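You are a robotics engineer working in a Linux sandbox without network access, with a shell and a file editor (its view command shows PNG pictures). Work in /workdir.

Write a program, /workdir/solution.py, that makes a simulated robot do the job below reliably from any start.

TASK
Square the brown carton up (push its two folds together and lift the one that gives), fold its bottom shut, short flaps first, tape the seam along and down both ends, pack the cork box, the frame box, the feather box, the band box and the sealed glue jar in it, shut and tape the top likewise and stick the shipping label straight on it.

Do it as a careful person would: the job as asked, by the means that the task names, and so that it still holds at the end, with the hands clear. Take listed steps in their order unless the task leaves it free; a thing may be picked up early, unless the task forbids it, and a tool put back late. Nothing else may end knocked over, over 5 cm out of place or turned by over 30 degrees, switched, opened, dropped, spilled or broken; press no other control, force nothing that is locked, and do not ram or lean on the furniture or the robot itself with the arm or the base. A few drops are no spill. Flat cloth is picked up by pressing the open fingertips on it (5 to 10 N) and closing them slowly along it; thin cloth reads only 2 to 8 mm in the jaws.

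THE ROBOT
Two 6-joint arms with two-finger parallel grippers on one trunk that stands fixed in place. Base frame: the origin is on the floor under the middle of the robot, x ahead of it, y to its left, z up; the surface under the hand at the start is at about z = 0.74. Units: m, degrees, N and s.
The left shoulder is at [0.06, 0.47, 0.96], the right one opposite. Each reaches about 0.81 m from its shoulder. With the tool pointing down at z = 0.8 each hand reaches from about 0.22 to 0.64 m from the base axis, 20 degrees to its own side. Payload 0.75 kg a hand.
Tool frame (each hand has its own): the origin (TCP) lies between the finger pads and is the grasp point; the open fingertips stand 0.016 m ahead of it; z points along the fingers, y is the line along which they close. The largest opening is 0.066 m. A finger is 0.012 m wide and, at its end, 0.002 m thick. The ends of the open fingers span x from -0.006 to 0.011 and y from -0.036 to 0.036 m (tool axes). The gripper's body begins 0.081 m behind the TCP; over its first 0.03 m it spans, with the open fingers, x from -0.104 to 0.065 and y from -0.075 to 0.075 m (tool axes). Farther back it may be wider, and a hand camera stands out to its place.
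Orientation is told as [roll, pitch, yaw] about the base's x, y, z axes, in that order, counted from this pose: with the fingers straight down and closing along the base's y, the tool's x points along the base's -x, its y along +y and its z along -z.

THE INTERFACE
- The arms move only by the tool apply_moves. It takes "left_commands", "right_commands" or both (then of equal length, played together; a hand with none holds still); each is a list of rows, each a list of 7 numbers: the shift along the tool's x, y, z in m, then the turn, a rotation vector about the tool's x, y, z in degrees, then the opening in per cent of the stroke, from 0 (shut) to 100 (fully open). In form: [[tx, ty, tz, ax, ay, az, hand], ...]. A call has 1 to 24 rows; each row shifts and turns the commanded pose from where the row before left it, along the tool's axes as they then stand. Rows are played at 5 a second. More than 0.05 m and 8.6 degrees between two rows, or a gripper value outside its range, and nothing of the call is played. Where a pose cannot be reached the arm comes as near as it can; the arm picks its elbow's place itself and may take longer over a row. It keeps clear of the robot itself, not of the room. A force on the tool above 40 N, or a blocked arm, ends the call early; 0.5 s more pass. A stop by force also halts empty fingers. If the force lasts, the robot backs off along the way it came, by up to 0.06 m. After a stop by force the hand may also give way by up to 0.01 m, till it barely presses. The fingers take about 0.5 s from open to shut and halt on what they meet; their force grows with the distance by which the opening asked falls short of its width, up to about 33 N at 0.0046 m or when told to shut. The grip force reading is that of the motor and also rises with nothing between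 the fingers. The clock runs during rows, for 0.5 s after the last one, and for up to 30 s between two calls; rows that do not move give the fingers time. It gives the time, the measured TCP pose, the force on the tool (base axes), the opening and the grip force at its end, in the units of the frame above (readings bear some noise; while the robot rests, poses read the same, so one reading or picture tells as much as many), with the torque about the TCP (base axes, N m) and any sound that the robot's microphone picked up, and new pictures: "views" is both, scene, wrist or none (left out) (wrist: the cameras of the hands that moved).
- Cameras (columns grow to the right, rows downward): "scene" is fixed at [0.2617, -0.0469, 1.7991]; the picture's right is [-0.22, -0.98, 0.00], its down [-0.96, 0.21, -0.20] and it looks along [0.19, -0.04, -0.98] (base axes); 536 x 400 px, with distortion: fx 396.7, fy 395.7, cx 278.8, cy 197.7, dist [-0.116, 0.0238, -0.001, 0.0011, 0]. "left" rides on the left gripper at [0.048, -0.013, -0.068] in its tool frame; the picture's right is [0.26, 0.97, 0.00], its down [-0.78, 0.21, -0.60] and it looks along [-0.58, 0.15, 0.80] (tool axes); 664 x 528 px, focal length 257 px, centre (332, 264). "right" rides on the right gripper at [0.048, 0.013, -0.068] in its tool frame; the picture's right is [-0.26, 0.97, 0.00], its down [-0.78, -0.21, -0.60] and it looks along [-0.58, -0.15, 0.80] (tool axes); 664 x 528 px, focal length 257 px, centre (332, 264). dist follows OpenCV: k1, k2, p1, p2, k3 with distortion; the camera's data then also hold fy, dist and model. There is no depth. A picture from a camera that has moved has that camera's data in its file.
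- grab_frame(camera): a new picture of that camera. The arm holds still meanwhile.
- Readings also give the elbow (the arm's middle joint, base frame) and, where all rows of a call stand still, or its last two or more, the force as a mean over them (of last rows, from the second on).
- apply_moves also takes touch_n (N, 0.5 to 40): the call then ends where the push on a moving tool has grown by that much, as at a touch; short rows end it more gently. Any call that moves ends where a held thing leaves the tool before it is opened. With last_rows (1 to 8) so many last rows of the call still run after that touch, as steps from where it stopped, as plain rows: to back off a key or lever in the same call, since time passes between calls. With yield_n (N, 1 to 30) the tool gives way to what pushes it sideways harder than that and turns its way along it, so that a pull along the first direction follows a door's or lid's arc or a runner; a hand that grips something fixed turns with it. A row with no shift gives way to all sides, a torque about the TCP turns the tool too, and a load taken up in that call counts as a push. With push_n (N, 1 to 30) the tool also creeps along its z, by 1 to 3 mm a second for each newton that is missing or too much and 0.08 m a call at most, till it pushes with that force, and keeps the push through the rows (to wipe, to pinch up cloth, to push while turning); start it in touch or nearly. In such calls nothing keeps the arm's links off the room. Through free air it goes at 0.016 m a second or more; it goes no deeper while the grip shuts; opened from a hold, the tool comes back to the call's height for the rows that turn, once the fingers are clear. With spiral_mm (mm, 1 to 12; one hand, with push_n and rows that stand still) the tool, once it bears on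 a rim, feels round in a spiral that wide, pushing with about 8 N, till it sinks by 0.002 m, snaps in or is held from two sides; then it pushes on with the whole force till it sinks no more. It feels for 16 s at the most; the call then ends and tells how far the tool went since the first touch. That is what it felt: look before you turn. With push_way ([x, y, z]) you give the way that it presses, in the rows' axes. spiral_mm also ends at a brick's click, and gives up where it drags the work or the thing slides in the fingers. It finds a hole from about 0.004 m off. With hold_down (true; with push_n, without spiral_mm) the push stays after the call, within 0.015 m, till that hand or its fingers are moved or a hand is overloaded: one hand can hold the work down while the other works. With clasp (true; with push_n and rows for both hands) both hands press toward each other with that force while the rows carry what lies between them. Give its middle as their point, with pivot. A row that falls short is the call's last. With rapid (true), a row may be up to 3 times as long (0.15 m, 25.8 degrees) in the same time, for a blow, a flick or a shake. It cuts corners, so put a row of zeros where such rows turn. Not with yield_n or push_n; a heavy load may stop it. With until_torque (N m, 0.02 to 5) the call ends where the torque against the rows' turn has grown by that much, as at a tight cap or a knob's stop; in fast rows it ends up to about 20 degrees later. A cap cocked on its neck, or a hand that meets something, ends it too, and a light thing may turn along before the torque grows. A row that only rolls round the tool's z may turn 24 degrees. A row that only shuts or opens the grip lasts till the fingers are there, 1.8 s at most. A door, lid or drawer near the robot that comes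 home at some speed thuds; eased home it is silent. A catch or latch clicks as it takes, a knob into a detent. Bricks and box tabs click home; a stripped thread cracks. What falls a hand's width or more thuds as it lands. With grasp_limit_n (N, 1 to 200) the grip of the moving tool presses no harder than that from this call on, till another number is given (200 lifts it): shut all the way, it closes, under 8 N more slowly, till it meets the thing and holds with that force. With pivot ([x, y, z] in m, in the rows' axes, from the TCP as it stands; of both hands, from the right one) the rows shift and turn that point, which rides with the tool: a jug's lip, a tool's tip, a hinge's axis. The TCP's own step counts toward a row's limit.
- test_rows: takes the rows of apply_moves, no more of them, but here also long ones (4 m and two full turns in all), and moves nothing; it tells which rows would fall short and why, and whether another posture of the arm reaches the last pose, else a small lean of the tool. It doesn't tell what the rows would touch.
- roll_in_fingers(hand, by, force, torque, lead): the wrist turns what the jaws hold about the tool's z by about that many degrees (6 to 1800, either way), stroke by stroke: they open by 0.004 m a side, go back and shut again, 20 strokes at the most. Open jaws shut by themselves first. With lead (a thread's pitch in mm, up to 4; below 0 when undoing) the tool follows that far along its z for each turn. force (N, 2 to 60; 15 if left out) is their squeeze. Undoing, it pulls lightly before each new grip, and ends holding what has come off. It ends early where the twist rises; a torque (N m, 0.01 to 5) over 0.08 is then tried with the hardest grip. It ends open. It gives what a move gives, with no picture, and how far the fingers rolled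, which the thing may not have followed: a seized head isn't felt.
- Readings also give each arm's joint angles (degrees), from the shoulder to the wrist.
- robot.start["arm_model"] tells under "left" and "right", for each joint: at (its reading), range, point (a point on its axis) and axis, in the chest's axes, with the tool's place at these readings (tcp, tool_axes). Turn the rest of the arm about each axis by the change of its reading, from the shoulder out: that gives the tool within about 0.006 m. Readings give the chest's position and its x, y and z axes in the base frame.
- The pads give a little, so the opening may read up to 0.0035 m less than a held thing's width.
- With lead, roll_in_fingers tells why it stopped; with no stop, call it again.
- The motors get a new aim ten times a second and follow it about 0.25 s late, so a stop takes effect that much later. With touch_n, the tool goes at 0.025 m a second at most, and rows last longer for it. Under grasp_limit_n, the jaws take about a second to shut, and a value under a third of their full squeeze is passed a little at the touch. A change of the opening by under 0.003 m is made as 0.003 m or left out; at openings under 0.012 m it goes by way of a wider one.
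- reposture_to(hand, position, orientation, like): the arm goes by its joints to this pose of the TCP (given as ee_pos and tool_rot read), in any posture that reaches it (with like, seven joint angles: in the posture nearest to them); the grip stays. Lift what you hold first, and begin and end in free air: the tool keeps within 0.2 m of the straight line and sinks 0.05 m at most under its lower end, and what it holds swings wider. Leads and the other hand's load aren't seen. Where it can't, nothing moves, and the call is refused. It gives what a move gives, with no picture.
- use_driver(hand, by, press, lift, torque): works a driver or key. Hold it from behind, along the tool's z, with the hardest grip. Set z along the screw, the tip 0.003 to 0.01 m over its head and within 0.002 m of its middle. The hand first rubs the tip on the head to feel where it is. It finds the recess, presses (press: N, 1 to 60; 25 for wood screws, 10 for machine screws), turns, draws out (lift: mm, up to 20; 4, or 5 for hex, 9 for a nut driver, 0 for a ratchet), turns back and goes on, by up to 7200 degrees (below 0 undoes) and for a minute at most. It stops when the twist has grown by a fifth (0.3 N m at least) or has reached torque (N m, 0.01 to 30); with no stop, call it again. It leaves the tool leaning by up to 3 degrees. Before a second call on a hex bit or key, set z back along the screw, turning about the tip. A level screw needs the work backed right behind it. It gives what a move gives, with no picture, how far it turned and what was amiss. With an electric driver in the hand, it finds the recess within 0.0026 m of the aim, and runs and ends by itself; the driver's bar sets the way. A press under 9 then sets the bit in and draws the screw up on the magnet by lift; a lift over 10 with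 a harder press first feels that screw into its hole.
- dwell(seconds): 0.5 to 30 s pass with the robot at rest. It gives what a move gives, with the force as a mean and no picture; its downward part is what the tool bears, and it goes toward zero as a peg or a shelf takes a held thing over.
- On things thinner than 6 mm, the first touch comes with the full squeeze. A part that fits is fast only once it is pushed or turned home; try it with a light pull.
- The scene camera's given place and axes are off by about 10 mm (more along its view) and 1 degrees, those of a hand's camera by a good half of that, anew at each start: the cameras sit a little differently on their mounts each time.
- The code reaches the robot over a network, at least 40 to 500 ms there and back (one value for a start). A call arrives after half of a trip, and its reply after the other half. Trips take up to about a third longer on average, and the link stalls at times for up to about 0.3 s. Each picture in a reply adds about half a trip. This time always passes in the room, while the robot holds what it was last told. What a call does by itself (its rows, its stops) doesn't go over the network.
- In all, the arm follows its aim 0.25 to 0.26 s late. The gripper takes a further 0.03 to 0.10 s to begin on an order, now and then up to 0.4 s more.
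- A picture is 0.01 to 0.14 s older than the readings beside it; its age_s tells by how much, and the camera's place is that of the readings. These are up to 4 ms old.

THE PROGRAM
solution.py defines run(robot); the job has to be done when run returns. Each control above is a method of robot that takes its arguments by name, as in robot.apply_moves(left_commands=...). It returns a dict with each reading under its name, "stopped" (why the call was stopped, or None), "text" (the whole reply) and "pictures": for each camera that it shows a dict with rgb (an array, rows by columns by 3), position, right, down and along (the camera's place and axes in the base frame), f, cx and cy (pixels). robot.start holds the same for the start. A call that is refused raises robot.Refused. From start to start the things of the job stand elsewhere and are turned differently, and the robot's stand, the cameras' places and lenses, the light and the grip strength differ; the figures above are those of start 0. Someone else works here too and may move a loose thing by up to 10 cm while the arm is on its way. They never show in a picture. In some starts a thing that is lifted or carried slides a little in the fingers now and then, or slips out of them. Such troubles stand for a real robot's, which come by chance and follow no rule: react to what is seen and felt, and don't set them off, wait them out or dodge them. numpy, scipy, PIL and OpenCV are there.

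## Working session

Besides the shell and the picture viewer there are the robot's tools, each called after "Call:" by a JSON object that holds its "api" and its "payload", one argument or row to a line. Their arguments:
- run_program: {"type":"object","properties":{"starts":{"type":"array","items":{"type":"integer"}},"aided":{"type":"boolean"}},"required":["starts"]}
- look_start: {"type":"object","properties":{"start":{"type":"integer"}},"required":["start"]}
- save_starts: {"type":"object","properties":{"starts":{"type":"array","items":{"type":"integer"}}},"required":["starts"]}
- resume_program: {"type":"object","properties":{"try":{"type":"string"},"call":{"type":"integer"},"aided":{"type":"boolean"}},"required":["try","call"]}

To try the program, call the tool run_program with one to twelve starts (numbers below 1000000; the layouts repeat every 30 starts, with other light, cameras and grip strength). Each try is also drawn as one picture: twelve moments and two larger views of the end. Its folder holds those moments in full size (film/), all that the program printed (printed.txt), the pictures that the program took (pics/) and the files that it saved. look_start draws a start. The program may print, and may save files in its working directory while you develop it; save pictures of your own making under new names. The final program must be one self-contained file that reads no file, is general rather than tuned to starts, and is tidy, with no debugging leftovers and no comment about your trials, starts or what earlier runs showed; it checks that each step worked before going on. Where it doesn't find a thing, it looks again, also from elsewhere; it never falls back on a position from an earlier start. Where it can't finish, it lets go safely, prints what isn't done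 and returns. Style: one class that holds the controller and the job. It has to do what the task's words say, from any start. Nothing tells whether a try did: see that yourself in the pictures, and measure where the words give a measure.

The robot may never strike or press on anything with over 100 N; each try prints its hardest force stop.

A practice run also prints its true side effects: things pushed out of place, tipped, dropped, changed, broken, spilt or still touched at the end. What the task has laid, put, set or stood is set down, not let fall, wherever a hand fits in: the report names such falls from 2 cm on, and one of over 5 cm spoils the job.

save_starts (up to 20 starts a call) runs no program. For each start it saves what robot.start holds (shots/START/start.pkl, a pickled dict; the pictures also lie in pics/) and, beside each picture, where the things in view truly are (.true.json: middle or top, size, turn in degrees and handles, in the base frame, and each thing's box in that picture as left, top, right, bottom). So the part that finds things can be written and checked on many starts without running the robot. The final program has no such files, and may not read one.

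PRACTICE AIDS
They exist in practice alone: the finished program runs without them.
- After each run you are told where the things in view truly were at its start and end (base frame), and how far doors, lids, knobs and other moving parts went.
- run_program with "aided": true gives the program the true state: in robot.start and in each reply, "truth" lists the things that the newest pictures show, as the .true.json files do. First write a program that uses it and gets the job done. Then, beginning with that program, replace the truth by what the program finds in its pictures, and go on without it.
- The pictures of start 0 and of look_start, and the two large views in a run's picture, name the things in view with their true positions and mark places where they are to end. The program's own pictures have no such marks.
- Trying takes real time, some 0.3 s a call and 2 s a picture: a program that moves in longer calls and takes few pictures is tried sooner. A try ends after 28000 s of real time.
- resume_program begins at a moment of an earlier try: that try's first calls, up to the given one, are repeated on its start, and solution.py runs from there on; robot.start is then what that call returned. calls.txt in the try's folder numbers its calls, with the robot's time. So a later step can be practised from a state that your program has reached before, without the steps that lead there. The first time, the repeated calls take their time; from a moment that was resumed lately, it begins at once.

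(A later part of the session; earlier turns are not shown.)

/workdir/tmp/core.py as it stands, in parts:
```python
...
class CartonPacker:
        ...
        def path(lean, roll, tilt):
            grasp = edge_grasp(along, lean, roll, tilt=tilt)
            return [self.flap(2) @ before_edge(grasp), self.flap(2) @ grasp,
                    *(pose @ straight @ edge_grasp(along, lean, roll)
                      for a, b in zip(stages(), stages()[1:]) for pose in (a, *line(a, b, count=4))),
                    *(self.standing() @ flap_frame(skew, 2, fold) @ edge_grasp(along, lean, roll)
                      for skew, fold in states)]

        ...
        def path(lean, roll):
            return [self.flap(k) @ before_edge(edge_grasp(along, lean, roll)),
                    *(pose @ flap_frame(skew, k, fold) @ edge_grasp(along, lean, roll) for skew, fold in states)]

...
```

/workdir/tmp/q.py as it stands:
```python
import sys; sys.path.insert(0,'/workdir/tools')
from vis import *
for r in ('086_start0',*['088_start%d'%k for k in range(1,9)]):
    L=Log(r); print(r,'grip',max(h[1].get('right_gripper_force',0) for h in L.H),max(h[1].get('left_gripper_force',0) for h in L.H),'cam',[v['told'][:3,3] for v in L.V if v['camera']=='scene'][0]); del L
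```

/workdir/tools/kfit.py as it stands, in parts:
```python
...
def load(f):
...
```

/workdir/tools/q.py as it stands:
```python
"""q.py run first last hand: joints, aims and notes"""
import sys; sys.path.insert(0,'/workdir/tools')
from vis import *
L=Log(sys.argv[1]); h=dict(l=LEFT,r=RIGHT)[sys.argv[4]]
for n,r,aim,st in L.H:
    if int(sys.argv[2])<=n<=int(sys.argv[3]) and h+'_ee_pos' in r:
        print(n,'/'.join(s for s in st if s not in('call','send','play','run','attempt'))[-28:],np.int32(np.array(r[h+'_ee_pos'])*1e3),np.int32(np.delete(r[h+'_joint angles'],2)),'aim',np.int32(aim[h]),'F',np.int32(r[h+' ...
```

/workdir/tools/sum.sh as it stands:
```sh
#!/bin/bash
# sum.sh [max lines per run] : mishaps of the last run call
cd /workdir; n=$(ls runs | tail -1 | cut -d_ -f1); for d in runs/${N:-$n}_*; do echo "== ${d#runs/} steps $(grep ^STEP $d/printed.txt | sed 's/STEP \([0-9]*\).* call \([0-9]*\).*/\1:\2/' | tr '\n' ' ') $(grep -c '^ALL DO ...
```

Call:
{"api": "run_program", "payload": {
  "starts": [1,12,13,14,15,17,18,19,20,38],
  "aided": true
}}

```text
start 1: the program ran to its end; ended at 2224 s after 955 calls; force stops 0; side effects: none; picture: runs/099_start1/film.png
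truly, at the start (base frame, m): brown carton middle [0.366, -0.122, 0.742], turned -66.0 degrees; cork box middle [0.325, 0.057, 0.753], turned 11.0 degrees; brown carton inside top [0.326, -0.14, 0.819], turned -66.0 degrees; frame box middle [0.497, -0.009, 0.76], turned -84.0 degrees; feather box middle [0.337, 0.171, 0.755], turned -24.0 degrees; band box middle [0.548, 0.165, 0.754], turned 45.0 degrees; sealed glue jar middle [0.578, 0.259, 0.759], turned 69.0 degrees; shipping label middle [0.594, -0.06, 0.815], turned -71.0 degrees; brown carton back wall middle [0.427, -0.259, 0.751], turned to 178.0 degrees (shut 90.0, open 0.0); brown carton left wall middle [0.354, -0.094, 0.748], turned to 2.0 degrees (shut 90.0, open 0.0); brown carton back bottom flap middle [0.346, -0.295, 0.751], turned to 0.0 degrees (shut 90.0, open 0.0); brown carton front bottom flap middle [0.285, -0.158, 0.742], turned to -0.0 degrees (shut 90.0, open 0.0); brown carton left bottom flap middle [0.277, -0.129, 0.748], turned to 0.0 degrees (shut 90.0, open 0.0); brown carton back top flap middle [0.508, -0.223, 0.751], turned to 0.0 degrees (shut 90.0, open 0.0); brown carton front top flap middle [0.448, -0.086, 0.742], turned to -0.0 degrees (shut 90.0, open 0.0); brown carton left top flap middle [0.432, -0.06, 0.748], turned to 0.0 degrees (shut 90.0, open 0.0)
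truly, at the end (base frame, m): brown carton middle [0.409, -0.094, 0.792], turned -41.0 degrees; shipping label middle [0.381, -0.131, 0.845], turned -131.0 degrees; glued skirt middle [0.355, -0.758, 0.781], turned 90.0 degrees; glued skirt middle [0.445, -0.758, 0.781], turned 90.0 degrees; red tape gun middle [0.483, -0.521, 0.769], turned 11.0 degrees; glued skirt middle [0.4, -0.842, 0.781], turned 90.0 degrees; glued skirt middle [0.535, -0.758, 0.781], turned 90.0 degrees; glued skirt middle [0.49, -0.842, 0.781], turned 90.0 degrees; blank cork middle [0.335, -0.934, 0.757], turned -90.0 degrees
truly, parts that move: brown carton back wall turns from 90 (shut) to 0 (open) degrees: 178 at the start, 45 to 178 on the way, 91.6 at the end; brown carton left wall turns from 90 (shut) to 0 (open) degrees: 2 at the start, 2 to 135 on the way, 88.4 at the end; brown carton back bottom flap turns from 90 (shut) to 0 (open) degrees: 0 at the start, -26.2 to 90.4 on the way, 90 at the end; brown carton front bottom flap turns from 90 (shut) to 0 (open) degrees: -0 at the start, -28.5 to 90.4 on the way, 90 at the end; brown carton left bottom flap turns from 90 (shut) to 0 (open) degrees: 0 at the start, 0 to 154.1 on the way, 89.7 at the end; brown carton back top flap turns from 90 (shut) to 0 (open) degrees: 0 at the start, -57.3 to 90.7 on the way, 90.3 at the end; brown carton front top flap turns from 90 (shut) to 0 (open) degrees: -0 at the start, -51.7 to 90.9 on the way, 90.5 at the end; brown carton left top flap turns from 90 (shut) to 0 (open) degrees: 0 at the start, 0 to 149.6 on the way, 93.3 at the end

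start 12: the program ran to its end; ended at 1627 s after 712 calls; force stops 0; side effects: order gun is still touched; picture: runs/099_start12/film.png
truly, at the start (base frame, m): brown carton middle [0.517, -0.237, 0.742], turned -96.0 degrees; cork box middle [0.331, -0.028, 0.753], turned -124.0 degrees; brown carton inside top [0.472, -0.233, 0.819], turned -96.0 degrees; frame box middle [0.476, -0.012, 0.76], turned -116.0 degrees; feather box middle [0.335, 0.118, 0.755], turned -107.0 degrees; band box middle [0.479, 0.093, 0.754], turned 0.0 degrees; sealed glue jar middle [0.417, 0.189, 0.759], turned 98.0 degrees; shipping label middle [0.593, 0.008, 0.815], turned -96.0 degrees; brown carton back bottom flap middle [0.413, -0.377, 0.751], turned to 0.0 degrees (shut 90.0, open 0.0); brown carton back wall middle [0.502, -0.386, 0.751], turned to 178.0 degrees (shut 90.0, open 0.0); brown carton front bottom flap middle [0.428, -0.228, 0.742], turned to -0.0 degrees (shut 90.0, open 0.0); brown carton left bottom flap middle [0.435, -0.199, 0.748], turned to 0.0 degrees (shut 90.0, open 0.0); brown carton back top flap middle [0.59, -0.395, 0.751], turned to 0.0 degrees (shut 90.0, open 0.0); brown carton left wall middle [0.52, -0.207, 0.748], turned to 2.0 degrees (shut 90.0, open 0.0); brown carton front top flap middle [0.605, -0.246, 0.742], turned to -0.0 degrees (shut 90.0, open 0.0); brown carton left top flap middle [0.604, -0.216, 0.748], turned to 0.0 degrees (shut 90.0, open 0.0)
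truly, at the end (base frame, m): brown carton middle [0.434, -0.073, 0.792], turned -41.0 degrees; shipping label middle [0.593, 0.008, 0.815], turned -96.0 degrees; red tape gun middle [0.235, -0.005, 1.015], turned -43.0 degrees; brown carton left top flap middle [0.334, -0.087, 0.839], turned to 90.0 degrees (shut 90.0, open 0.0); brown carton left wall middle [0.304, -0.063, 0.792], turned to 88.0 degrees (shut 90.0, open 0.0); brown carton front top flap middle [0.409, -0.102, 0.843], turned to 90.3 degrees (shut 90.0, open 0.0); brown carton back top flap middle [0.362, -0.164, 0.843], turned to 90.2 degrees (shut 90.0, open 0.0); brown carton back wall middle [0.336, -0.192, 0.792], turned to 92.0 degrees (shut 90.0, open 0.0); brown carton right top flap middle [0.436, -0.179, 0.839], turned to 90.0 degrees (shut 90.0, open 0.0); brown carton right wall middle [0.466, -0.203, 0.792], turned to 88.0 degrees (shut 90.0, open 0.0)
truly, parts that move: brown carton back bottom flap turns from 90 (shut) to 0 (open) degrees: 0 at the start, -23.7 to 90.4 on the way, 90 at the end; brown carton back wall turns from 90 (shut) to 0 (open) degrees: 178 at the start, 45 to 178 on the way, 92 at the end; brown carton front bottom flap turns from 90 (shut) to 0 (open) degrees: -0 at the start, -26 to 90.4 on the way, 90 at the end; brown carton left bottom flap turns from 90 (shut) to 0 (open) degrees: 0 at the start, 0 to 153 on the way, 89.7 at the end; brown carton back top flap turns from 90 (shut) to 0 (open) degrees: 0 at the start, -52.6 to 90.3 on the way, 90.2 at the end; brown carton left wall turns from 90 (shut) to 0 (open) degrees: 2 at the start, 2 to 135 on the way, 88 at the end; brown carton front top flap turns from 90 (shut) to 0 (open) degrees: -0 at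 the start, -52.9 to 90.4 on the way, 90.3 at the end; brown carton left top flap turns from 90 (shut) to 0 (open) degrees: 0 at the start, 0 to 146.6 on the way, 90 at the end

start 13: the program ran to its end; ended at 1499 s after 604 calls; force stops 0; side effects: none; picture: runs/099_start13/film.png
truly, at the start (base frame, m): brown carton middle [0.389, -0.169, 0.742], turned -68.0 degrees; cork box middle [0.409, 0.05, 0.753], turned 140.0 degrees; brown carton inside top [0.348, -0.185, 0.818], turned -68.0 degrees; frame box middle [0.42, 0.166, 0.76], turned 126.0 degrees; feather box middle [0.315, 0.196, 0.755], turned -92.0 degrees; band box middle [0.515, 0.183, 0.754], turned 170.0 degrees; sealed glue jar middle [0.661, 0.188, 0.759], turned -61.0 degrees; shipping label middle [0.584, 0.059, 0.815], turned -101.0 degrees; brown carton left bottom flap middle [0.299, -0.173, 0.748], turned to 0.0 degrees (shut 90.0, open 0.0); brown carton left wall middle [0.378, -0.141, 0.748], turned to 2.0 degrees (shut 90.0, open 0.0); brown carton front bottom flap middle [0.307, -0.202, 0.742], turned to 0.0 degrees (shut 90.0, open 0.0); brown carton left top flap middle [0.457, -0.109, 0.748], turned to 0.0 degrees (shut 90.0, open 0.0); brown carton front top flap middle [0.472, -0.135, 0.742], turned to 0.0 degrees (shut 90.0, open 0.0); brown carton back bottom flap middle [0.363, -0.341, 0.751], turned to 0.0 degrees (shut 90.0, open 0.0); brown carton back wall middle [0.446, -0.308, 0.751], turned to 178.0 degrees (shut 90.0, open 0.0); label feeder middle [0.609, 0.055, 0.777], turned -101.0 degrees
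truly, at the end (base frame, m): brown carton middle [0.464, -0.173, 0.792], turned -80.0 degrees; cork box middle [0.422, -0.22, 0.761], turned -170.0 degrees; brown carton inside top [0.388, -0.186, 0.748], turned -80.0 degrees; frame box middle [0.42, 0.166, 0.76], turned 126.0 degrees; feather box middle [0.406, -0.153, 0.762], turned 10.0 degrees; band box middle [0.352, -0.231, 0.762], turned 100.0 degrees; sealed glue jar middle [0.661, 0.188, 0.759], turned -61.0 degrees; shipping label middle [0.584, 0.059, 0.815], turned -101.0 degrees; glued skirt middle [0.355, -0.758, 0.781], turned 90.0 degrees; glued skirt middle [0.445, -0.758, 0.781], turned 90.0 degrees; brown carton right top flap middle [0.407, -0.291, 0.877], turned to 0.2 degrees (shut 90.0, open 0.0); glued skirt middle [0.4, -0.842, 0.781], turned 90.0 degrees; red tape gun middle [0.525, -0.503, 0.769], turned 20.0 degrees; glued skirt middle [0.535, -0.758, 0.781], turned 90.0 degrees; glued skirt middle [0.49, -0.842, 0.781], turned 90.0 degrees; brown carton right wall middle [0.407, -0.291, 0.792], turned to 90.0 degrees (shut 90.0, open 0.0)
truly, parts that move: brown carton left bottom flap turns from 90 (shut) to 0 (open) degrees: 0 at the start, 0 to 150.2 on the way, 89.9 at the end; brown carton left wall turns from 90 (shut) to 0 (open) degrees: 2 at the start, 2 to 135 on the way, 90 at the end; brown carton front bottom flap turns from 90 (shut) to 0 (open) degrees: 0 at the start, -27.4 to 90.5 on the way, 90.2 at the end; brown carton left top flap turns from 90 (shut) to 0 (open) degrees: 0 at the start, 0 to 0 on the way, 0 at the end; brown carton front top flap turns from 90 (shut) to 0 (open) degrees: 0 at the start, -49.8 to 3.2 on the way, -26.8 at the end; brown carton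 back bottom flap turns from 90 (shut) to 0 (open) degrees: 0 at the start, -22.4 to 90.5 on the way, 90.2 at the end; brown carton back wall turns from 90 (shut) to 0 (open) degrees: 178 at the start, 45 to 178 on the way, 90 at the end; brown carton back top flap turns from 90 (shut) to 0 (open) degrees: 0 at the start, -56.2 to 6.8 on the way, -28.9 at the end

start 14: the program ran to its end; ended at 1998 s after 791 calls; force stops 0; side effects: order gun is still touched; picture: runs/099_start14/film.png
truly, at the start (base frame, m): brown carton middle [0.399, -0.072, 0.742], turned -61.0 degrees; cork box middle [0.319, 0.207, 0.753], turned -61.0 degrees; brown carton inside top [0.36, -0.093, 0.819], turned -61.0 degrees; frame box middle [0.48, 0.174, 0.76], turned 112.0 degrees; feather box middle [0.338, 0.339, 0.755], turned -30.0 degrees; band box middle [0.533, 0.287, 0.754], turned 102.0 degrees; sealed glue jar middle [0.63, 0.299, 0.759], turned 28.0 degrees; shipping label middle [0.601, 0.145, 0.815], turned -87.0 degrees; brown carton left bottom flap middle [0.31, -0.087, 0.748], turned to 0.0 degrees (shut 90.0, open 0.0); brown carton left wall middle [0.385, -0.045, 0.748], turned to 2.0 degrees (shut 90.0, open 0.0); brown carton front bottom flap middle [0.321, -0.115, 0.742], turned to -0.0 degrees (shut 90.0, open 0.0); brown carton left top flap middle [0.459, -0.004, 0.748], turned to 0.0 degrees (shut 90.0, open 0.0); brown carton front top flap middle [0.477, -0.029, 0.742], turned to -0.0 degrees (shut 90.0, open 0.0); brown carton back bottom flap middle [0.394, -0.246, 0.751], turned to 0.0 degrees (shut 90.0, open 0.0); brown carton back wall middle [0.472, -0.203, 0.751], turned to 178.0 degrees (shut 90.0, open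 0.0); brown carton back top flap middle [0.549, -0.16, 0.751], turned to 0.0 degrees (shut 90.0, open 0.0)
truly, at the end (base frame, m): brown carton middle [0.439, -0.072, 0.792], turned -41.0 degrees; shipping label middle [0.601, 0.145, 0.815], turned -87.0 degrees; red tape gun middle [0.514, -0.438, 0.807], turned -3.0 degrees; glued skirt middle [0.445, -0.658, 0.781], turned 90.0 degrees; glued skirt middle [0.535, -0.658, 0.781], turned 90.0 degrees; glued skirt middle [0.355, -0.658, 0.781], turned 90.0 degrees; brown carton right wall middle [0.47, -0.201, 0.792], turned to 88.6 degrees (shut 90.0, open 0.0); brown carton right top flap middle [0.441, -0.177, 0.839], turned to 90.3 degrees (shut 90.0, open 0.0); glued skirt middle [0.49, -0.742, 0.781], turned 90.0 degrees; brown carton back wall middle [0.341, -0.19, 0.792], turned to 91.4 degrees (shut 90.0, open 0.0); glued skirt middle [0.4, -0.742, 0.781], turned 90.0 degrees; brown carton back top flap middle [0.366, -0.161, 0.843], turned to 90.3 degrees (shut 90.0, open 0.0); brown carton front top flap middle [0.414, -0.101, 0.843], turned to 90.3 degrees (shut 90.0, open 0.0); brown carton left top flap middle [0.339, -0.085, 0.839], turned to 90.5 degrees (shut 90.0, open 0.0); brown carton left wall middle [0.31, -0.061, 0.792], turned to 88.6 degrees (shut 90.0, open 0.0); leaflet middle [0.809, -0.155, 0.873], turned -92.0 degrees
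truly, parts that move: brown carton left bottom flap turns from 90 (shut) to 0 (open) degrees: 0 at the start, 0 to 156.2 on the way, 89.7 at the end; brown carton left wall turns from 90 (shut) to 0 (open) degrees: 2 at the start, 2 to 135 on the way, 88.6 at the end; brown carton front bottom flap turns from 90 (shut) to 0 (open) degrees: -0 at the start, -27.1 to 90.5 on the way, 90 at the end; brown carton left top flap turns from 90 (shut) to 0 (open) degrees: 0 at the start, 0 to 147.9 on the way, 90.5 at the end; brown carton front top flap turns from 90 (shut) to 0 (open) degrees: -0 at the start, -53.9 to 90.4 on the way, 90.3 at the end; brown carton back bottom flap turns from 90 (shut) to 0 (open) degrees: 0 at the start, -26.1 to 90.5 on the way, 90 at the end; brown carton back wall turns from 90 (shut) to 0 (open) degrees: 178 at the start, 45 to 178 on the way, 91.4 at the end; brown carton back top flap turns from 90 (shut) to 0 (open) degrees: 0 at the start, -51.7 to 90.4 on the way, 90.3 at the end

start 15: the program ran to its end; ended at 1961 s after 832 calls; force stops 0; side effects: none; picture: runs/099_start15/film.png
truly, at the start (base frame, m): cork box middle [0.399, 0.009, 0.753], turned 63.0 degrees; brown carton inside top [0.458, -0.225, 0.818], turned -78.0 degrees; frame box middle [0.516, 0.007, 0.76], turned -82.0 degrees; feather box middle [0.366, 0.134, 0.755], turned -48.0 degrees; band box middle [0.465, 0.191, 0.754], turned 111.0 degrees; sealed glue jar middle [0.578, 0.212, 0.759], turned -71.0 degrees; shipping label middle [0.603, 0.091, 0.815], turned -94.0 degrees; brown carton left bottom flap middle [0.412, -0.203, 0.748], turned to 0.0 degrees (shut 90.0, open 0.0); brown carton front bottom flap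 middle [0.415, -0.234, 0.742], turned to 0.0 degrees (shut 90.0, open 0.0); brown carton left wall middle [0.495, -0.186, 0.748], turned to 2.0 degrees (shut 90.0, open 0.0); brown carton back bottom flap middle [0.445, -0.38, 0.751], turned to 0.0 degrees (shut 90.0, open 0.0); brown carton back wall middle [0.532, -0.362, 0.751], turned to 178.0 degrees (shut 90.0, open 0.0); brown carton left top flap middle [0.579, -0.169, 0.748], turned to 0.0 degrees (shut 90.0, open 0.0); brown carton front top flap middle [0.589, -0.197, 0.742], turned to 0.0 degrees (shut 90.0, open 0.0); brown carton back top flap middle [0.619, -0.344, 0.751], turned to 0.0 degrees (shut 90.0, open 0.0)
truly, at the end (base frame, m): brown carton middle [0.436, -0.072, 0.792], turned -40.0 degrees; shipping label middle [0.41, -0.109, 0.845], turned -130.0 degrees; glued skirt middle [0.405, -0.808, 0.781], turned 90.0 degrees; glued skirt middle [0.495, -0.808, 0.781], turned 90.0 degrees; red tape gun middle [0.549, -0.648, 0.769], turned 10.0 degrees; glued skirt middle [0.45, -0.892, 0.781], turned 90.0 degrees; glued skirt middle [0.585, -0.808, 0.781], turned 90.0 degrees
truly, parts that move: brown carton left bottom flap turns from 90 (shut) to 0 (open) degrees: 0 at the start, 0 to 155.2 on the way, 89.7 at the end; brown carton front bottom flap turns from 90 (shut) to 0 (open) degrees: 0 at the start, -26.5 to 90.4 on the way, 90 at the end; brown carton left wall turns from 90 (shut) to 0 (open) degrees: 2 at the start, 2 to 135 on the way, 87.6 at the end; brown carton back bottom flap turns from 90 (shut) to 0 (open) degrees: 0 at the start, -24.2 to 90.5 on the way, 90 at the end; brown carton back wall turns from 90 (shut) to 0 (open) degrees: 178 at the start, 45 to 178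 on the way, 92.4 at the end; brown carton left top flap turns from 90 (shut) to 0 (open) degrees: 0 at the start, 0 to 152.5 on the way, 90.4 at the end; brown carton front top flap turns from 90 (shut) to 0 (open) degrees: 0 at the start, -52.3 to 90.4 on the way, 90.4 at the end; brown carton back top flap turns from 90 (shut) to 0 (open) degrees: 0 at the start, -56.3 to 90.4 on the way, 90.2 at the end

start 17: the program ran to its end; ended at 812 s after 342 calls; force stops 0; side effects: order gun is still touched; picture: runs/099_start17/film.png
truly, at the start (base frame, m): brown carton middle [0.461, -0.116, 0.742], turned -70.0 degrees; cork box middle [0.434, 0.066, 0.753], turned 18.0 degrees; brown carton inside top [0.419, -0.131, 0.819], turned -70.0 degrees; frame box middle [0.502, 0.197, 0.76], turned -180.0 degrees; feather box middle [0.39, 0.246, 0.755], turned 103.0 degrees; band box middle [0.501, 0.303, 0.754], turned -159.0 degrees; sealed glue jar middle [0.559, 0.069, 0.759], turned 98.0 degrees; shipping label middle [0.616, 0.181, 0.815], turned -80.0 degrees; brown carton left bottom flap middle [0.37, -0.117, 0.748], turned to 0.0 degrees (shut 90.0, open 0.0); brown carton front bottom flap middle [0.377, -0.147, 0.742], turned to -0.0 degrees (shut 90.0, open 0.0); brown carton left wall middle [0.45, -0.087, 0.748], turned to 2.0 degrees (shut 90.0, open 0.0); brown carton back bottom flap middle [0.429, -0.287, 0.751], turned to 0.0 degrees (shut 90.0, open 0.0); brown carton back wall middle [0.513, -0.256, 0.751], turned to 178.0 degrees (shut 90.0, open 0.0); brown carton left top flap middle [0.53, -0.058, 0.748], turned to 0.0 degrees (shut 90.0, open 0.0); brown carton front top flap middle [0.544, -0.085, 0.742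], turned to -0.0 degrees (shut 90.0, open 0.0); brown carton back top flap middle [0.596, -0.225, 0.751], turned to 0.0 degrees (shut 90.0, open 0.0)
truly, at the end (base frame, m): brown carton middle [0.441, -0.079, 0.866], turned 144.0 degrees; cork box middle [0.434, 0.066, 0.753], turned 18.0 degrees; brown carton inside top [0.396, -0.141, 0.911], turned 144.0 degrees; frame box middle [0.502, 0.197, 0.76], turned -180.0 degrees; feather box middle [0.39, 0.246, 0.755], turned 103.0 degrees; band box middle [0.501, 0.303, 0.754], turned -159.0 degrees; sealed glue jar middle [0.559, 0.069, 0.759], turned 98.0 degrees; shipping label middle [0.616, 0.181, 0.815], turned -80.0 degrees; red tape gun middle [0.542, -0.481, 0.817], turned -6.0 degrees; glued skirt middle [0.495, -0.708, 0.781], turned 90.0 degrees; glued skirt middle [0.585, -0.708, 0.781], turned 90.0 degrees; glued skirt middle [0.405, -0.708, 0.781], turned 90.0 degrees; brown carton left wall middle [0.48, -0.202, 0.866], turned to 87.5 degrees (shut 90.0, open 0.0); glued skirt middle [0.54, -0.792, 0.781], turned 90.0 degrees; glued skirt middle [0.45, -0.792, 0.781], turned 90.0 degrees; brown carton left bottom flap middle [0.45, -0.178, 0.912], turned to 91.6 degrees (shut 90.0, open 0.0)
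truly, parts that move: brown carton left bottom flap turns from 90 (shut) to 0 (open) degrees: 0 at the start, -0.4 to 153.3 on the way, 91.6 at the end; brown carton front bottom flap turns from 90 (shut) to 0 (open) degrees: -0 at the start, -28 to 90.4 on the way, 90.3 at the end; brown carton left wall turns from 90 (shut) to 0 (open) degrees: 2 at the start, 2 to 135 on the way, 87.5 at the end; brown carton back bottom flap turns from 90 (shut) to 0 (open) degrees: 0 at the start, -26.8 to 90.4 on the way, 90.3 at the end; brown carton back wall turns from 90 (shut) to 0 (open) degrees: 178 at the start, 45 to 178 on the way, 92.5 at the end; brown carton left top flap turns from 90 (shut) to 0 (open) degrees: 0 at the start, 0 to 0 on the way, 0 at the end; brown carton front top flap turns from 90 (shut) to 0 (open) degrees: -0 at the start, -0.2 to 2.8 on the way, 1.3 at the end; brown carton back top flap turns from 90 (shut) to 0 (open) degrees: 0 at the start, -0.1 to 3.1 on the way, 2.4 at the end

start 18: the program ran to its end; ended at 1964 s after 792 calls; force stops 0; side effects: none; picture: runs/099_start18/film.png
truly, at the start (base frame, m): brown carton middle [0.395, -0.103, 0.742], turned -82.0 degrees; cork box middle [0.434, 0.211, 0.753], turned 157.0 degrees; brown carton inside top [0.351, -0.11, 0.818], turned -82.0 degrees; frame box middle [0.396, 0.093, 0.76], turned -118.0 degrees; feather box middle [0.329, 0.316, 0.755], turned -69.0 degrees; band box middle [0.3, 0.165, 0.754], turned 79.0 degrees; sealed glue jar middle [0.539, 0.311, 0.759], turned -180.0 degrees; shipping label middle [0.613, 0.198, 0.815], turned -94.0 degrees; brown carton left bottom flap middle [0.306, -0.086, 0.748], turned to 0.0 degrees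 (shut 90.0, open 0.0); brown carton left wall middle [0.39, -0.073, 0.748], turned to 2.0 degrees (shut 90.0, open 0.0); brown carton front bottom flap middle [0.307, -0.116, 0.742], turned to 0.0 degrees (shut 90.0, open 0.0); brown carton left top flap middle [0.475, -0.061, 0.748], turned to 0.0 degrees (shut 90.0, open 0.0); brown carton back bottom flap middle [0.328, -0.264, 0.751], turned to 0.0 degrees (shut 90.0, open 0.0); brown carton front top flap middle [0.483, -0.091, 0.742], turned to 0.0 degrees (shut 90.0, open 0.0); brown carton back wall middle [0.416, -0.252, 0.751], turned to 178.0 degrees (shut 90.0, open 0.0); brown carton back top flap middle [0.504, -0.239, 0.751], turned to 0.0 degrees (shut 90.0, open 0.0)
truly, at the end (base frame, m): brown carton middle [0.427, -0.067, 0.792], turned -39.0 degrees; shipping label middle [0.402, -0.103, 0.845], turned -129.0 degrees; glued skirt middle [0.355, -0.658, 0.781], turned 90.0 degrees; glued skirt middle [0.445, -0.658, 0.781], turned 90.0 degrees; glued skirt middle [0.4, -0.742, 0.781], turned 90.0 degrees; glued skirt middle [0.49, -0.742, 0.781], turned 90.0 degrees; glued skirt middle [0.535, -0.658, 0.781], turned 90.0 degrees; red tape gun middle [0.506, -0.503, 0.769], turned 9.0 degrees; blank cork middle [0.335, -0.834, 0.757], turned -90.0 degrees; blank cork middle [0.335, -0.882, 0.757], turned -90.0 degrees
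truly, parts that move: brown carton left bottom flap turns from 90 (shut) to 0 (open) degrees: 0 at the start, 0 to 151.1 on the way, 89.7 at the end; brown carton left wall turns from 90 (shut) to 0 (open) degrees: 2 at the start, 2 to 135 on the way, 88.8 at the end; brown carton front bottom flap turns from 90 (shut) to 0 (open) degrees: 0 at the start, -26.2 to 90.6 on the way, 90 at the end; brown carton left top flap turns from 90 (shut) to 0 (open) degrees: 0 at the start, 0 to 155.4 on the way, 90.4 at the end; brown carton back bottom flap turns from 90 (shut) to 0 (open) degrees: 0 at the start, -27.6 to 90.7 on the way, 90.1 at the end; brown carton front top flap turns from 90 (shut) to 0 (open) degrees: 0 at the start, -52.6 to 90.4 on the way, 90.4 at the end; brown carton back wall turns from 90 (shut) to 0 (open) degrees: 178 at the start, 45 to 178 on the way, 91.2 at the end; brown carton back top flap turns from 90 (shut) to 0 (open) degrees: 0 at the start, -57.7 to 90.4 on the way, 90.3 at the end

start 19: the program ran to its end; ended at 1878 s after 793 calls; force stops 0; side effects: none; picture: runs/099_start19/film.png
truly, at the start (base frame, m): cork box middle [0.358, 0.085, 0.753], turned 60.0 degrees; brown carton inside top [0.457, -0.099, 0.819], turned -92.0 degrees; frame box middle [0.492, 0.194, 0.76], turned -75.0 degrees; feather box middle [0.337, 0.353, 0.755], turned 19.0 degrees; band box middle [0.542, 0.35, 0.754], turned -38.0 degrees; sealed glue jar middle [0.36, 0.245, 0.759], turned 150.0 degrees; shipping label middle [0.599, 0.192, 0.815], turned -106.0 degrees; brown carton left bottom flap middle [0.418, -0.067, 0.748], turned to 0.0 degrees (shut 90.0, open 0.0); brown carton front bottom flap middle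 [0.413, -0.097, 0.742], turned to -0.0 degrees (shut 90.0, open 0.0); brown carton back bottom flap middle [0.408, -0.247, 0.751], turned to 0.0 degrees (shut 90.0, open 0.0); label feeder middle [0.624, 0.185, 0.777], turned -106.0 degrees; brown carton left wall middle [0.503, -0.07, 0.748], turned to 2.0 degrees (shut 90.0, open 0.0); brown carton back wall middle [0.497, -0.25, 0.751], turned to 178.0 degrees (shut 90.0, open 0.0); brown carton left top flap middle [0.587, -0.073, 0.748], turned to 0.0 degrees (shut 90.0, open 0.0)
truly, at the end (base frame, m): brown carton middle [0.428, -0.066, 0.792], turned -37.0 degrees; shipping label middle [0.403, -0.101, 0.845], turned -129.0 degrees; glued skirt middle [0.355, -0.658, 0.781], turned 90.0 degrees; glued skirt middle [0.445, -0.658, 0.781], turned 90.0 degrees; glued skirt middle [0.4, -0.742, 0.781], turned 90.0 degrees; glued skirt middle [0.49, -0.742, 0.781], turned 90.0 degrees; glued skirt middle [0.535, -0.658, 0.781], turned 90.0 degrees; blank cork middle [0.335, -0.834, 0.757], turned -90.0 degrees; red tape gun middle [0.476, -0.423, 0.769], turned -9.0 degrees; blank cork middle [0.335, -0.882, 0.757], turned -90.0 degrees
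truly, parts that move: brown carton left bottom flap turns from 90 (shut) to 0 (open) degrees: 0 at the start, 0 to 154.4 on the way, 89.7 at the end; brown carton front bottom flap turns from 90 (shut) to 0 (open) degrees: -0 at the start, -25.5 to 90.4 on the way, 90.1 at the end; brown carton back bottom flap turns from 90 (shut) to 0 (open) degrees: 0 at the start, -27.5 to 90.3 on the way, 90 at the end; brown carton left wall turns from 90 (shut) to 0 (open) degrees: 2 at the start, 2 to 135 on the way, 87.7 at the end; brown carton back wall turns from 90 (shut) to 0 (open) degrees: 178 at the start, 45 to 178 on the way, 92.3 at the end; brown carton left top flap turns from 90 (shut) to 0 (open) degrees: 0 at the start, 0 to 151.1 on the way, 90.1 at the end; brown carton front top flap turns from 90 (shut) to 0 (open) degrees: -0 at the start, -52.5 to 90.4 on the way, 90.4 at the end; brown carton back top flap turns from 90 (shut) to 0 (open) degrees: 0 at the start, -58.1 to 90.4 on the way, 90.2 at the end

start 20: the program ran to its end; ended at 1718 s after 757 calls; force stops 0; side effects: none; picture: runs/099_start20/film.png
truly, at the start (base frame, m): brown carton middle [0.43, -0.105, 0.742], turned -90.0 degrees; cork box middle [0.387, 0.106, 0.753], turned -45.0 degrees; brown carton inside top [0.385, -0.105, 0.818], turned -90.0 degrees; frame box middle [0.477, 0.14, 0.76], turned -98.0 degrees; feather box middle [0.357, 0.259, 0.755], turned 49.0 degrees; band box middle [0.445, 0.271, 0.754], turned 85.0 degrees; sealed glue jar middle [0.562, 0.236, 0.759], turned -49.0 degrees; shipping label middle [0.585, 0.12, 0.815], turned -90.0 degrees; brown carton left bottom flap middle [0.345, -0.075, 0.748], turned to 0.0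 degrees (shut 90.0, open 0.0); brown carton front bottom flap middle [0.341, -0.105, 0.742], turned to 0.0 degrees (shut 90.0, open 0.0); brown carton left wall middle [0.43, -0.075, 0.748], turned to 2.0 degrees (shut 90.0, open 0.0); brown carton back bottom flap middle [0.341, -0.255, 0.751], turned to 0.0 degrees (shut 90.0, open 0.0); brown carton back wall middle [0.43, -0.255, 0.751], turned to 178.0 degrees (shut 90.0, open 0.0); brown carton left top flap middle [0.515, -0.075, 0.748], turned to 0.0 degrees (shut 90.0, open 0.0); brown carton front top flap middle [0.519, -0.105, 0.742], turned to 0.0 degrees (shut 90.0, open 0.0); brown carton back top flap middle [0.519, -0.255, 0.751], turned to 0.0 degrees (shut 90.0, open 0.0)
truly, at the end (base frame, m): brown carton middle [0.434, -0.069, 0.792], turned -39.0 degrees; shipping label middle [0.407, -0.108, 0.845], turned -129.0 degrees; glued skirt middle [0.355, -0.708, 0.781], turned 90.0 degrees; glued skirt middle [0.445, -0.708, 0.781], turned 90.0 degrees; glued skirt middle [0.4, -0.792, 0.781], turned 90.0 degrees; red tape gun middle [0.469, -0.517, 0.769], turned 10.0 degrees; glued skirt middle [0.535, -0.708, 0.781], turned 90.0 degrees; glued skirt middle [0.49, -0.792, 0.781], turned 90.0 degrees; blank cork middle [0.335, -0.884, 0.757], turned -90.0 degrees; blank cork middle [0.335, -0.932, 0.757], turned -90.0 degrees
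truly, parts that move: brown carton left bottom flap turns from 90 (shut) to 0 (open) degrees: 0 at the start, -0.1 to 151.1 on the way, 89.7 at the end; brown carton front bottom flap turns from 90 (shut) to 0 (open) degrees: 0 at the start, -24.8 to 90.4 on the way, 90 at the end; brown carton left wall turns from 90 (shut) to 0 (open) degrees: 2 at the start, 2 to 135 on the way, 88.1 at the end; brown carton back bottom flap turns from 90 (shut) to 0 (open) degrees: 0 at the start, -27.2 to 90.5 on the way, 90 at the end; brown carton back wall turns from 90 (shut) to 0 (open) degrees: 178 at the start, 45 to 178 on the way, 91.9 at the end; brown carton left top flap turns from 90 (shut) to 0 (open) degrees: 0 at the start, 0 to 149.9 on the way, 91.1 at the end; brown carton front top flap turns from 90 (shut) to 0 (open) degrees: 0 at the start, -55.2 to 90.4 on the way, 90.4 at the end; brown carton back top flap turns from 90 (shut) to 0 (open) degrees: 0 at the start, -55.4 to 90.4 on the way, 90.2 at the end

start 38: the program ran to its end; ended at 2066 s after 844 calls; force stops 0; side effects: none; picture: runs/099_start38/film.png
truly, at the start (base frame, m): brown carton middle [0.417, -0.24, 0.742], turned -67.0 degrees; cork box middle [0.369, -0.015, 0.753], turned 101.0 degrees; brown carton inside top [0.376, -0.257, 0.819], turned -67.0 degrees; frame box middle [0.411, 0.13, 0.76], turned 70.0 degrees; feather box middle [0.309, 0.122, 0.755], turned -169.0 degrees; band box middle [0.617, 0.25, 0.754], turned 72.0 degrees; sealed glue jar middle [0.46, 0.252, 0.759], turned 4.0 degrees; shipping label middle [0.527, 0.105, 0.815], turned -124.0 degrees; brown carton left bottom flap middle [0.327, -0.245, 0.748], turned to 0.0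 degrees (shut 90.0, open 0.0); brown carton left wall middle [0.406, -0.212, 0.748], turned to 2.0 degrees (shut 90.0, open 0.0); brown carton front bottom flap middle [0.335, -0.274, 0.742], turned to -0.0 degrees (shut 90.0, open 0.0); brown carton left top flap middle [0.484, -0.179, 0.748], turned to 0.0 degrees (shut 90.0, open 0.0); brown carton front top flap middle [0.499, -0.206, 0.742], turned to -0.0 degrees (shut 90.0, open 0.0); brown carton back bottom flap middle [0.393, -0.412, 0.751], turned to 0.0 degrees (shut 90.0, open 0.0); brown carton back wall middle [0.475, -0.378, 0.751], turned to 178.0 degrees (shut 90.0, open 0.0); brown carton back top flap middle [0.557, -0.344, 0.751], turned to 0.0 degrees (shut 90.0, open 0.0)
truly, at the end (base frame, m): brown carton middle [0.422, -0.068, 0.792], turned -40.0 degrees; shipping label middle [0.396, -0.107, 0.845], turned -131.0 degrees; glued skirt middle [0.355, -0.758, 0.781], turned 90.0 degrees; glued skirt middle [0.445, -0.758, 0.781], turned 90.0 degrees; red tape gun middle [0.501, -0.584, 0.769], turned 0.0 degrees; glued skirt middle [0.4, -0.842, 0.781], turned 90.0 degrees; glued skirt middle [0.535, -0.758, 0.781], turned 90.0 degrees; glued skirt middle [0.49, -0.842, 0.781], turned 90.0 degrees; blank cork middle [0.335, -0.934, 0.757], turned -90.0 degrees
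truly, parts that move: brown carton left bottom flap turns from 90 (shut) to 0 (open) degrees: 0 at the start, -0.5 to 156.1 on the way, 89.7 at the end; brown carton left wall turns from 90 (shut) to 0 (open) degrees: 2 at the start, 2 to 135 on the way, 87.9 at the end; brown carton front bottom flap turns from 90 (shut) to 0 (open) degrees: -0 at the start, -27.9 to 90.5 on the way, 90.2 at the end; brown carton left top flap turns from 90 (shut) to 0 (open) degrees: 0 at the start, 0 to 149.5 on the way, 91.5 at the end; brown carton front top flap turns from 90 (shut) to 0 (open) degrees: -0 at the start, -54.3 to 90.5 on the way, 90.4 at the end; brown carton back bottom flap turns from 90 (shut) to 0 (open) degrees: 0 at the start, -27.2 to 90.6 on the way, 90.1 at the end; brown carton back wall turns from 90 (shut) to 0 (open) degrees: 178 at the start, 45 to 178 on the way, 92.1 at the end; brown carton back top flap turns from 90 (shut) to 0 (open) degrees: 0 at the start, -56.2 to 90.6 on the way, 90.3 at the end
```

```bash
cd /workdir; tools/sum.sh 8 200; tail -qn2 runs/099_*/printed.txt | grep END; ls -la runs/099_*/log.pkl | awk '{print $5,$9}' | tr '\n' ' '
```

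```text
== 099_start1 steps 0:0 1:60 2:224 3:257 4:300 5:379 6:445 7:490 8:534 9:579 10:626 11:671 12:723 13:881 14:925  DONE
Mishap: the tape does not run all the way.
  808 MISHAP seal:1898 inspect_tape:1883 at 383,-132,795/-40 nz90 err -0,0,-0/-0.3 sq 88(92) rt88 lt90 bt50 ft54 l e-1,3,-4 F-1,7,-0 r e-2,-2,1 F-10,1,-1
== 099_start12 steps 0:0 1:60 2:147 3:181 4:226 5:306 6:371 7:417 8:439 9:484 10:543 11:588 12:640  FAILED
Mishap: the right hand has no room to work.
  702 MISHAP seal:1897 put_gun_back:1784 gun_twist:1759 best:786 at 385,-131,793/-41 nz90 err 0,-1,-0/-0.2 sq 88(92) lt90 ft90 bt90 rt90 r e0,-2,-1 F-0,2,-8
While clearing the right hand: the right hand has no room to work.
While clearing the right hand: the right hand has no room to work.
While clearing the right hand: the right hand has no room to work.
Mishap: the left hand has no room to work.
  705 MISHAP seal:1893 hold_top:1797 best:786 at 385,-131,793/-41 nz90 err 2,-2,-1/0.1 sq 88(92) lt90 ft90 bt90 rt90 r e0,0,0 F1,2,-8
While clearing the right hand: the right hand has no room to work.
== 099_start13 steps 0:0 1:60 2:192 3:224 4:267 5:348 6:414 7:457 8:500 9:546  FAILED
Mishap: the glue jar cannot be taken to the carton.
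  552 MISHAP pack:2043 ? l e1,-2,1 F-10,6,2
Mishap: the glue jar cannot be taken to the carton.
  562 MISHAP pack:2043 at 383,-191,793/-80 nz90 err -3,1,1/-0.1 sq 90(90) lb90 bt-29 l e1,-2,-0 F-1,7,-1 r e-2,1,0 F-8,3,-0
Mishap: the glue jar cannot be taken to the carton.
  588 MISHAP pack:2043 at 383,-191,793/-80 nz90 err -3,1,2/-0.5 sq 90(90) bt-29 ft-27 l e-1,-2,2 F-1,5,0 r e-1,1,1 F-7,2,-1
Mishap: the glue jar cannot be taken to the carton.
  600 MISHAP pack:2043 at 383,-191,793/-80 nz90 err -24,-2,2/-1.2 sq 90(92) rb90 bt-29 l e1,-1,2 F-2,7,1 r e-2,1,0 F-7,1,-1
== 099_start14 steps 0:0 1:60 2:144 3:178 4:264 5:345 6:411 7:457 8:502 9:548 10:595 11:639 12:693  FAILED
Mishap: a pose is out of reach.
  763 MISHAP seal:1897 put_gun_back:1784 put:1189 go:678 at 389,-133,790/-41 nz90 err -1,1,0/0.6 sq 89(92) rt90 bt90 ft90 lt91 r e0,0,0 F2,-0,-0
While clearing the right hand: the right hand has no room to work.
While clearing the right hand: the right hand has no room to work.
While clearing the right hand: the right hand has no room to work.
Mishap: the right hand has no room to work.
  770 MISHAP seal:1894 take_gun:1771 gun_twist:1759 best:786 at 389,-133,790/-41 nz90 err 1,1,0/1.6 sq 89(90) lt91 ft90 bt90 rt90 l e-2,-1,4 F0,-1,26 r e-0,-0,-0 F3,1,-1
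While clearing the right hand: the right hand has no room to work.
== 099_start15 steps 0:0 1:60 2:161 3:194 4:286 5:367 6:432 7:456 8:499 9:545 10:592 11:638 12:690 13:771 14:806  DONE
== 099_start17 steps 0:0 1:60 2:106 3:140 4:184  FAILED
Mishap: a pose is out of reach.
  257 MISHAP seal:1897 put_gun_back:1784 put:1190 trim:698 at 394,-135,864/144 nz-90 err -2,-0,1/0.1 sq 88(91)  r e0,0,0 F3,-0,-0
While clearing the right hand: a pose is out of reach.
While clearing the right hand: a pose is out of reach.
While clearing the right hand: a pose is out of reach.
Mishap: the right hand has no room to work.
  282 MISHAP seal:1894 take_gun:1771 gun_twist:1759 best:786 at 394,-134,864/144 nz-90 err 1,-1,0/0.1 sq 88(87) rb90 bb90 fb90 lb92 l e-1,-1,4 F2,-3,24 r e0,0,0 F-5,-0,1
While clearing the right hand: a pose is out of reach.
== 099_start18 steps 0:0 1:60 2:106 3:139 4:183 5:268 6:353 7:419 8:463 9:508 10:555 11:600 12:652 13:732 14:766  DONE
== 099_start19 steps 0:0 1:60 2:93 3:125 4:169 5:250 6:316 7:339 8:384 9:430 10:517 11:563 12:653 13:733 14:767  DONE
Mishap: the right arm cannot reach.
  482 MISHAP pack:2040 pick:1143 go:678 at 381,-187,794/-80 nz90 err -2,-3,-2/-0.4 sq 88(93) lb90 fb90 bb90 ft-28 bt-29 r e1,-0,-0 F-2,-7,2
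Mishap: the right hand does not get hold of the flap.
  592 MISHAP fold_short_flaps:1701 shift_carton:1598 take_flap:1482 at 378,-191,794/-80 nz90 err -2,-3,-1/-0.2 sq 88(92) bb90 rb90 bt-32 ft-28 r e-2,-1,-0 F-1,0,-5
== 099_start20 steps 0:0 1:60 2:117 3:150 4:193 5:274 6:339 7:383 8:427 9:471 10:520 11:564 12:617 13:697 14:731  DONE
== 099_start38 steps 0:0 1:60 2:139 3:172 4:240 5:334 6:421 7:466 8:509 9:554 10:601 11:646 12:699 13:777 14:814  DONE
END 21:58:37 cpu 177 pics 309 MB 688 gripN 33.8
END 21:46:38 cpu 109 pics 249 MB 700 gripN 22.9
END 21:41:54 cpu 187 pics 221 MB 440 gripN 25.7
END 21:52:27 cpu 117 pics 267 MB 256 gripN 26.7
END 21:53:29 cpu 121 pics 271 MB 722 gripN 27.9
END 21:31:38 cpu 76 pics 107 MB 247 gripN 33.8
END 21:51:35 cpu 104 pics 264 MB 663 gripN 33.8
END 21:50:44 cpu 90 pics 264 MB 270 gripN 33.6
END 21:49:33 cpu 110 pics 252 MB 250 gripN 33.7
END 21:53:30 cpu 111 pics 277 MB 724 gripN 33.9
113190726 runs/099_start1/log.pkl 101051527 runs/099_start12/log.pkl 89125983 runs/099_start13/log.pkl 101593100 runs/099_start14/log.pkl 109274486 runs/099_start15/log.pkl 42109376 runs/099_start17/log.pkl 117565883 runs/099_start18/log.pkl 118477031 runs/099_start19/log.pkl 95791979 runs/099_start20/log.pkl 114017882 runs/099_start38/log.pkl 
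```

```bash
cd /workdir && cat > tools/shrink.py <<'EOF'
"""re-encode big logs' pictures as JPEG so that they survive restarts"""
import glob,os,pickle,cv2
for f in glob.glob('/workdir/runs/*/log.pkl'):
    if os.path.getsize(f)>38e6:
        V,F,H=pickle.load(open(f,'rb'))
        for v in V: v['rgb']=cv2.imencode('.jpg',cv2.imdecode(v['rgb'],1),[1,90,cv2.IMWRITE_JPEG_SAMPLING_FACTOR,cv2.IMWRITE_JPEG_SAMPLING_FACTOR_444])[1]
        pickle.dump((V,F,H),open(f,'wb')); print(os.path.getsize(f)>>20,end=' ')
EOF
python3 tools/shrink.py; echo; python3 tools/q.py 099_start17 250 258 r | cut -c1-250;  python3 tools/q.py 099_start14 758 764 r | cut -c1-250; for s in 12 14 17; do sed 's/ *$//' runs/099_start$s/printed.txt | grep -E "grip 0.* tilt|see tape|out of reach \(" | cut -c1-170 | head -14; echo; done
```

```text
8 21 20 7 7 22 22 17 22 18 18 19 
250 /stand_back/park/move/travel [ 201   12 1131] [ 92   8  87 -64  66  35] aim [ 90   9  86 -58  64  37] F [ 0  0 -9]
251 /stand_back/park/move/travel [ 201   12 1131] [ 92   8  87 -64  66  35] aim [ 90   9  86 -58  64  37] F [ 0  0 -8]
252 put_gun_back/put/move/travel [ 508 -211 1171] [  42    0  110 -123   41   31] aim [  -1   19  129 -159    8  -15] F [ 0  1 -1]
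253 put_gun_back/put/move/travel [ 513 -482  844] [   0   16  129 -167   10  -15] aim [  -1   19  129 -159    8  -15] F [-5  0 -1]
254 put_gun_back/put/move/travel [ 507 -478  820] [   0   19  128 -165   10  -17] aim [  -1   19  129 -159    8  -15] F [-5  0  0]
255 ack/put/check_grip/look/look [ 507 -478  820] [   0   19  128 -165   10  -17] aim [  -1   19  129 -159    8  -15] F [-6  0 -1]
256 seal/put_gun_back/put/go [ 503 -468  778] [   1   28  131 -175   26   -7] aim [  -1   28  131 -171   25   -3] F [2 0 0]
257 seal/put_gun_back/put/trim [ 503 -467  778] [   1   28  131 -175   26   -7] aim [  -1   28  131 -171   25   -3] F [2 0 0] (row 1: joint 4 at its end (1 is at the shoulder); short by 0.008 m and 2.0 degrees)
258 /clear_hand/park/move/travel [ 503 -467  778] [   1   28  131 -175   26   -7] aim [   0   28  131 -168   25   -5] F [3 0 0]
758 /stand_back/park/move/travel [ 209   36 1055] [ 91  18  84 -63  67  47] aim [ 90  19  84 -58  66  45] F [ 0  0 -8]
759 /stand_back/park/move/travel [ 209   36 1055] [ 91  18  84 -63  67  47] aim [ 90  19  84 -58  66  45] F [ 0  1 -8]
760 put_gun_back/put/move/travel [ 517 -209 1058] [  45   10  111 -110   48   19] aim [   4   16  137 -168   17   -7] F [ 5  7 -6]
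761 put_gun_back/put/move/travel [ 470 -438  818] [   5   16  137 -172   18   -6] aim [   4   16  137 -168   17   -7] F [ 0  1 -2]
762 ack/put/check_grip/look/look [ 470 -438  817] [   5   16  137 -173   18   -6] aim [   4   16  137 -168   17   -7] F [ 0  0 -2]
763 seal/put_gun_back/put/go [ 471 -434  802] [   6   20  138 -175   26   -3] aim [   3   28  140 -177   39    0] F [2 0 0] (row 3: joint 4 at its end (1 is at the shoulder); short by 0.01 m and 2.0 degrees)
764 /clear_hand/park/move/travel [ 471 -433  802] [   6   20  138 -175   27   -3] aim [   4   21  139 -170   26   -4] F [ 1  0 -1]
  76 grip 0.87 [-0. -1.  3. -0.  0.  0.] err -1,-1,-3/-0 tilt3 l e1,-0,-0 F-4,4,1
  97 grip 0.87 [-2. -0.  0. -0.  0. -0.] err 1,0,-3/0 tilt1 l e0,1,-1 F0,0,2
  247 see tape  sh0.86 x1 d1 err 4,0,-0/-1
  250 see tape  sh0.76 x1 d1 err 4,0,-0/-1
  257 grip 0.57 [ 12.   2. -13.  -0.   2.   0.] err 4,3,-12/44 tilt98 l e-1,-2,2 F3,-7,25 r e-1,1,-3 F0,-0,-2
  295 grip 0.82 [-5. -4. -8.  0.  6. -1.] err 5,1,-1/-0 tilt7
  301 see tape  sh0.84 x1 d3 err 4,1,-0/-1
  386 grip 0.85 [-1.  0. -0.  0.  1.  0.] err 0,-0,-3/0 tilt1 l e0,0,-0 F-6,7,0
  411 grip 0.84 [-0. -0.  1. -0. -0. -0.] err 1,-0,-2/0 tilt1 r e-2,2,-1 F-0,1,3
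  433 grip 0.85 [ 0. -0. -4. -0.  2.  0.] err 1,-0,-2/1 tilt2 r e-1,-0,-1 F1,2,2
  478 grip 0.80 [-0.  0.  0.  1.  0. -0.] err -1,-1,-2/0 tilt2 r e0,1,-2 F1,2,3
  537 grip 0.47 [-0. -0. -1. -0.  0.  0.] err -3,-1,-2/-0 tilt1 r e-0,-1,-4 F3,2,2
  658 see tape  sh0.85 x1 d0 err 4,1,-0/-0
  661 see tape  sh0.75 x1 d0 err 4,1,-0/-1

  286 see tape  sh0.85 x1 d2 err 4,-1,-0/-0
  289 see tape  sh0.78 x1 d0 err 5,-1,-0/0
  296 grip 0.57 [ -3.  -0. -14.   1.   2.   0.] err 3,-0,-6/-3 tilt91 l e-0,-0,3 F-1,2,24 r e1,1,-3 F2,-0,-6
  334 grip 0.91 [  2.  -1. -19.  -0.   7.  -0.] err 6,-1,-0/0 tilt6 r e-2,0,-1 F0,-1,-3
  340 see tape  sh0.84 x1 d3 err 5,-0,-0/-0
  451 grip 0.85 [-0.  0.  1. -0. -1. -0.] err 2,-0,-1/-0 tilt2 r e-1,0,-1 F1,1,3
  471 grip 0.85 [ 0.  0. -3. -0. -1.  0.] err 0,-1,-1/-1 tilt1 l e-2,2,-2 F-2,4,0
  496 grip 0.84 [ 0.  0.  3. -0. -0.  0.] err 2,-1,-1/0 tilt2 r e0,1,1 F-0,2,3
  516 grip 0.79 [ 0.  0. -0. -0.  0.  0.] err -0,0,-2/0 tilt1 l e-0,1,-0 F-7,12,0
  542 grip 0.81 [ 0.  1.  2.  0. -0. -0.] err 1,-0,-0/0 tilt2 r e1,0,1 F1,1,3
  715 see tape  sh0.84 x1 d0 err 5,-0,-0/-0
  718 see tape  sh0.75 x1 d1 err 6,0,-0/-0
  725 grip 0.60 [  0.   0. -12.  -0.   4.   0.] err 4,-0,-5/-4 tilt93 l e-2,-2,3 F-0,-2,22 r e0,-1,-3 F8,3,-4
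  762 grip 0.86 [  2.  -6. -20.  -1.   7.  -2.] err 5,-1,-1/1 tilt6 r e-2,-1,-4 F0,0,-2

  207 see tape  sh0.85 x1 d2 err 8,-1,-0/0
  210 see tape  sh0.80 x1 d0 err 7,-1,-0/0
  217 grip 0.59 [-3.  1. -0. -1.  0.  0.] err 4,1,-4/-0 tilt90 l e-0,-1,2 F1,-3,25 r e-0,1,-5 F12,3,0
  255 grip 0.87 [  3.   0. -15.  -0.   5.   0.] err 7,-1,-0/0 tilt4 r e0,-1,-1 F-6,0,-2
  262 grip 0.83 [ 1.  1. -1.  0.  1.  0.] err 7,-1,-0/1 tilt1 r e-1,-0,-2 F-1,0,-2
  268 grip 0.81 [ 0.  1.  1. -0.  0.  0.] err 7,-1,0/1 tilt1 r e-2,-0,-6 F3,0,-3
  274 grip 0.85 [ 0.  0.  0. -0. -0.  0.] err 7,-1,1/1 tilt1 r e-0,0,-1 F2,1,-0
  289 grip 0.85 [-0. -0. -2. -0.  1.  0.] err 7,-1,1/1 tilt1 r e-4,0,-13 F4,0,-7
  295 grip 0.85 [ 0.  0. -0. -0.  0.  0.] err 6,-1,0/1 tilt1 r e-7,-0,-15 F-1,0,-7
```

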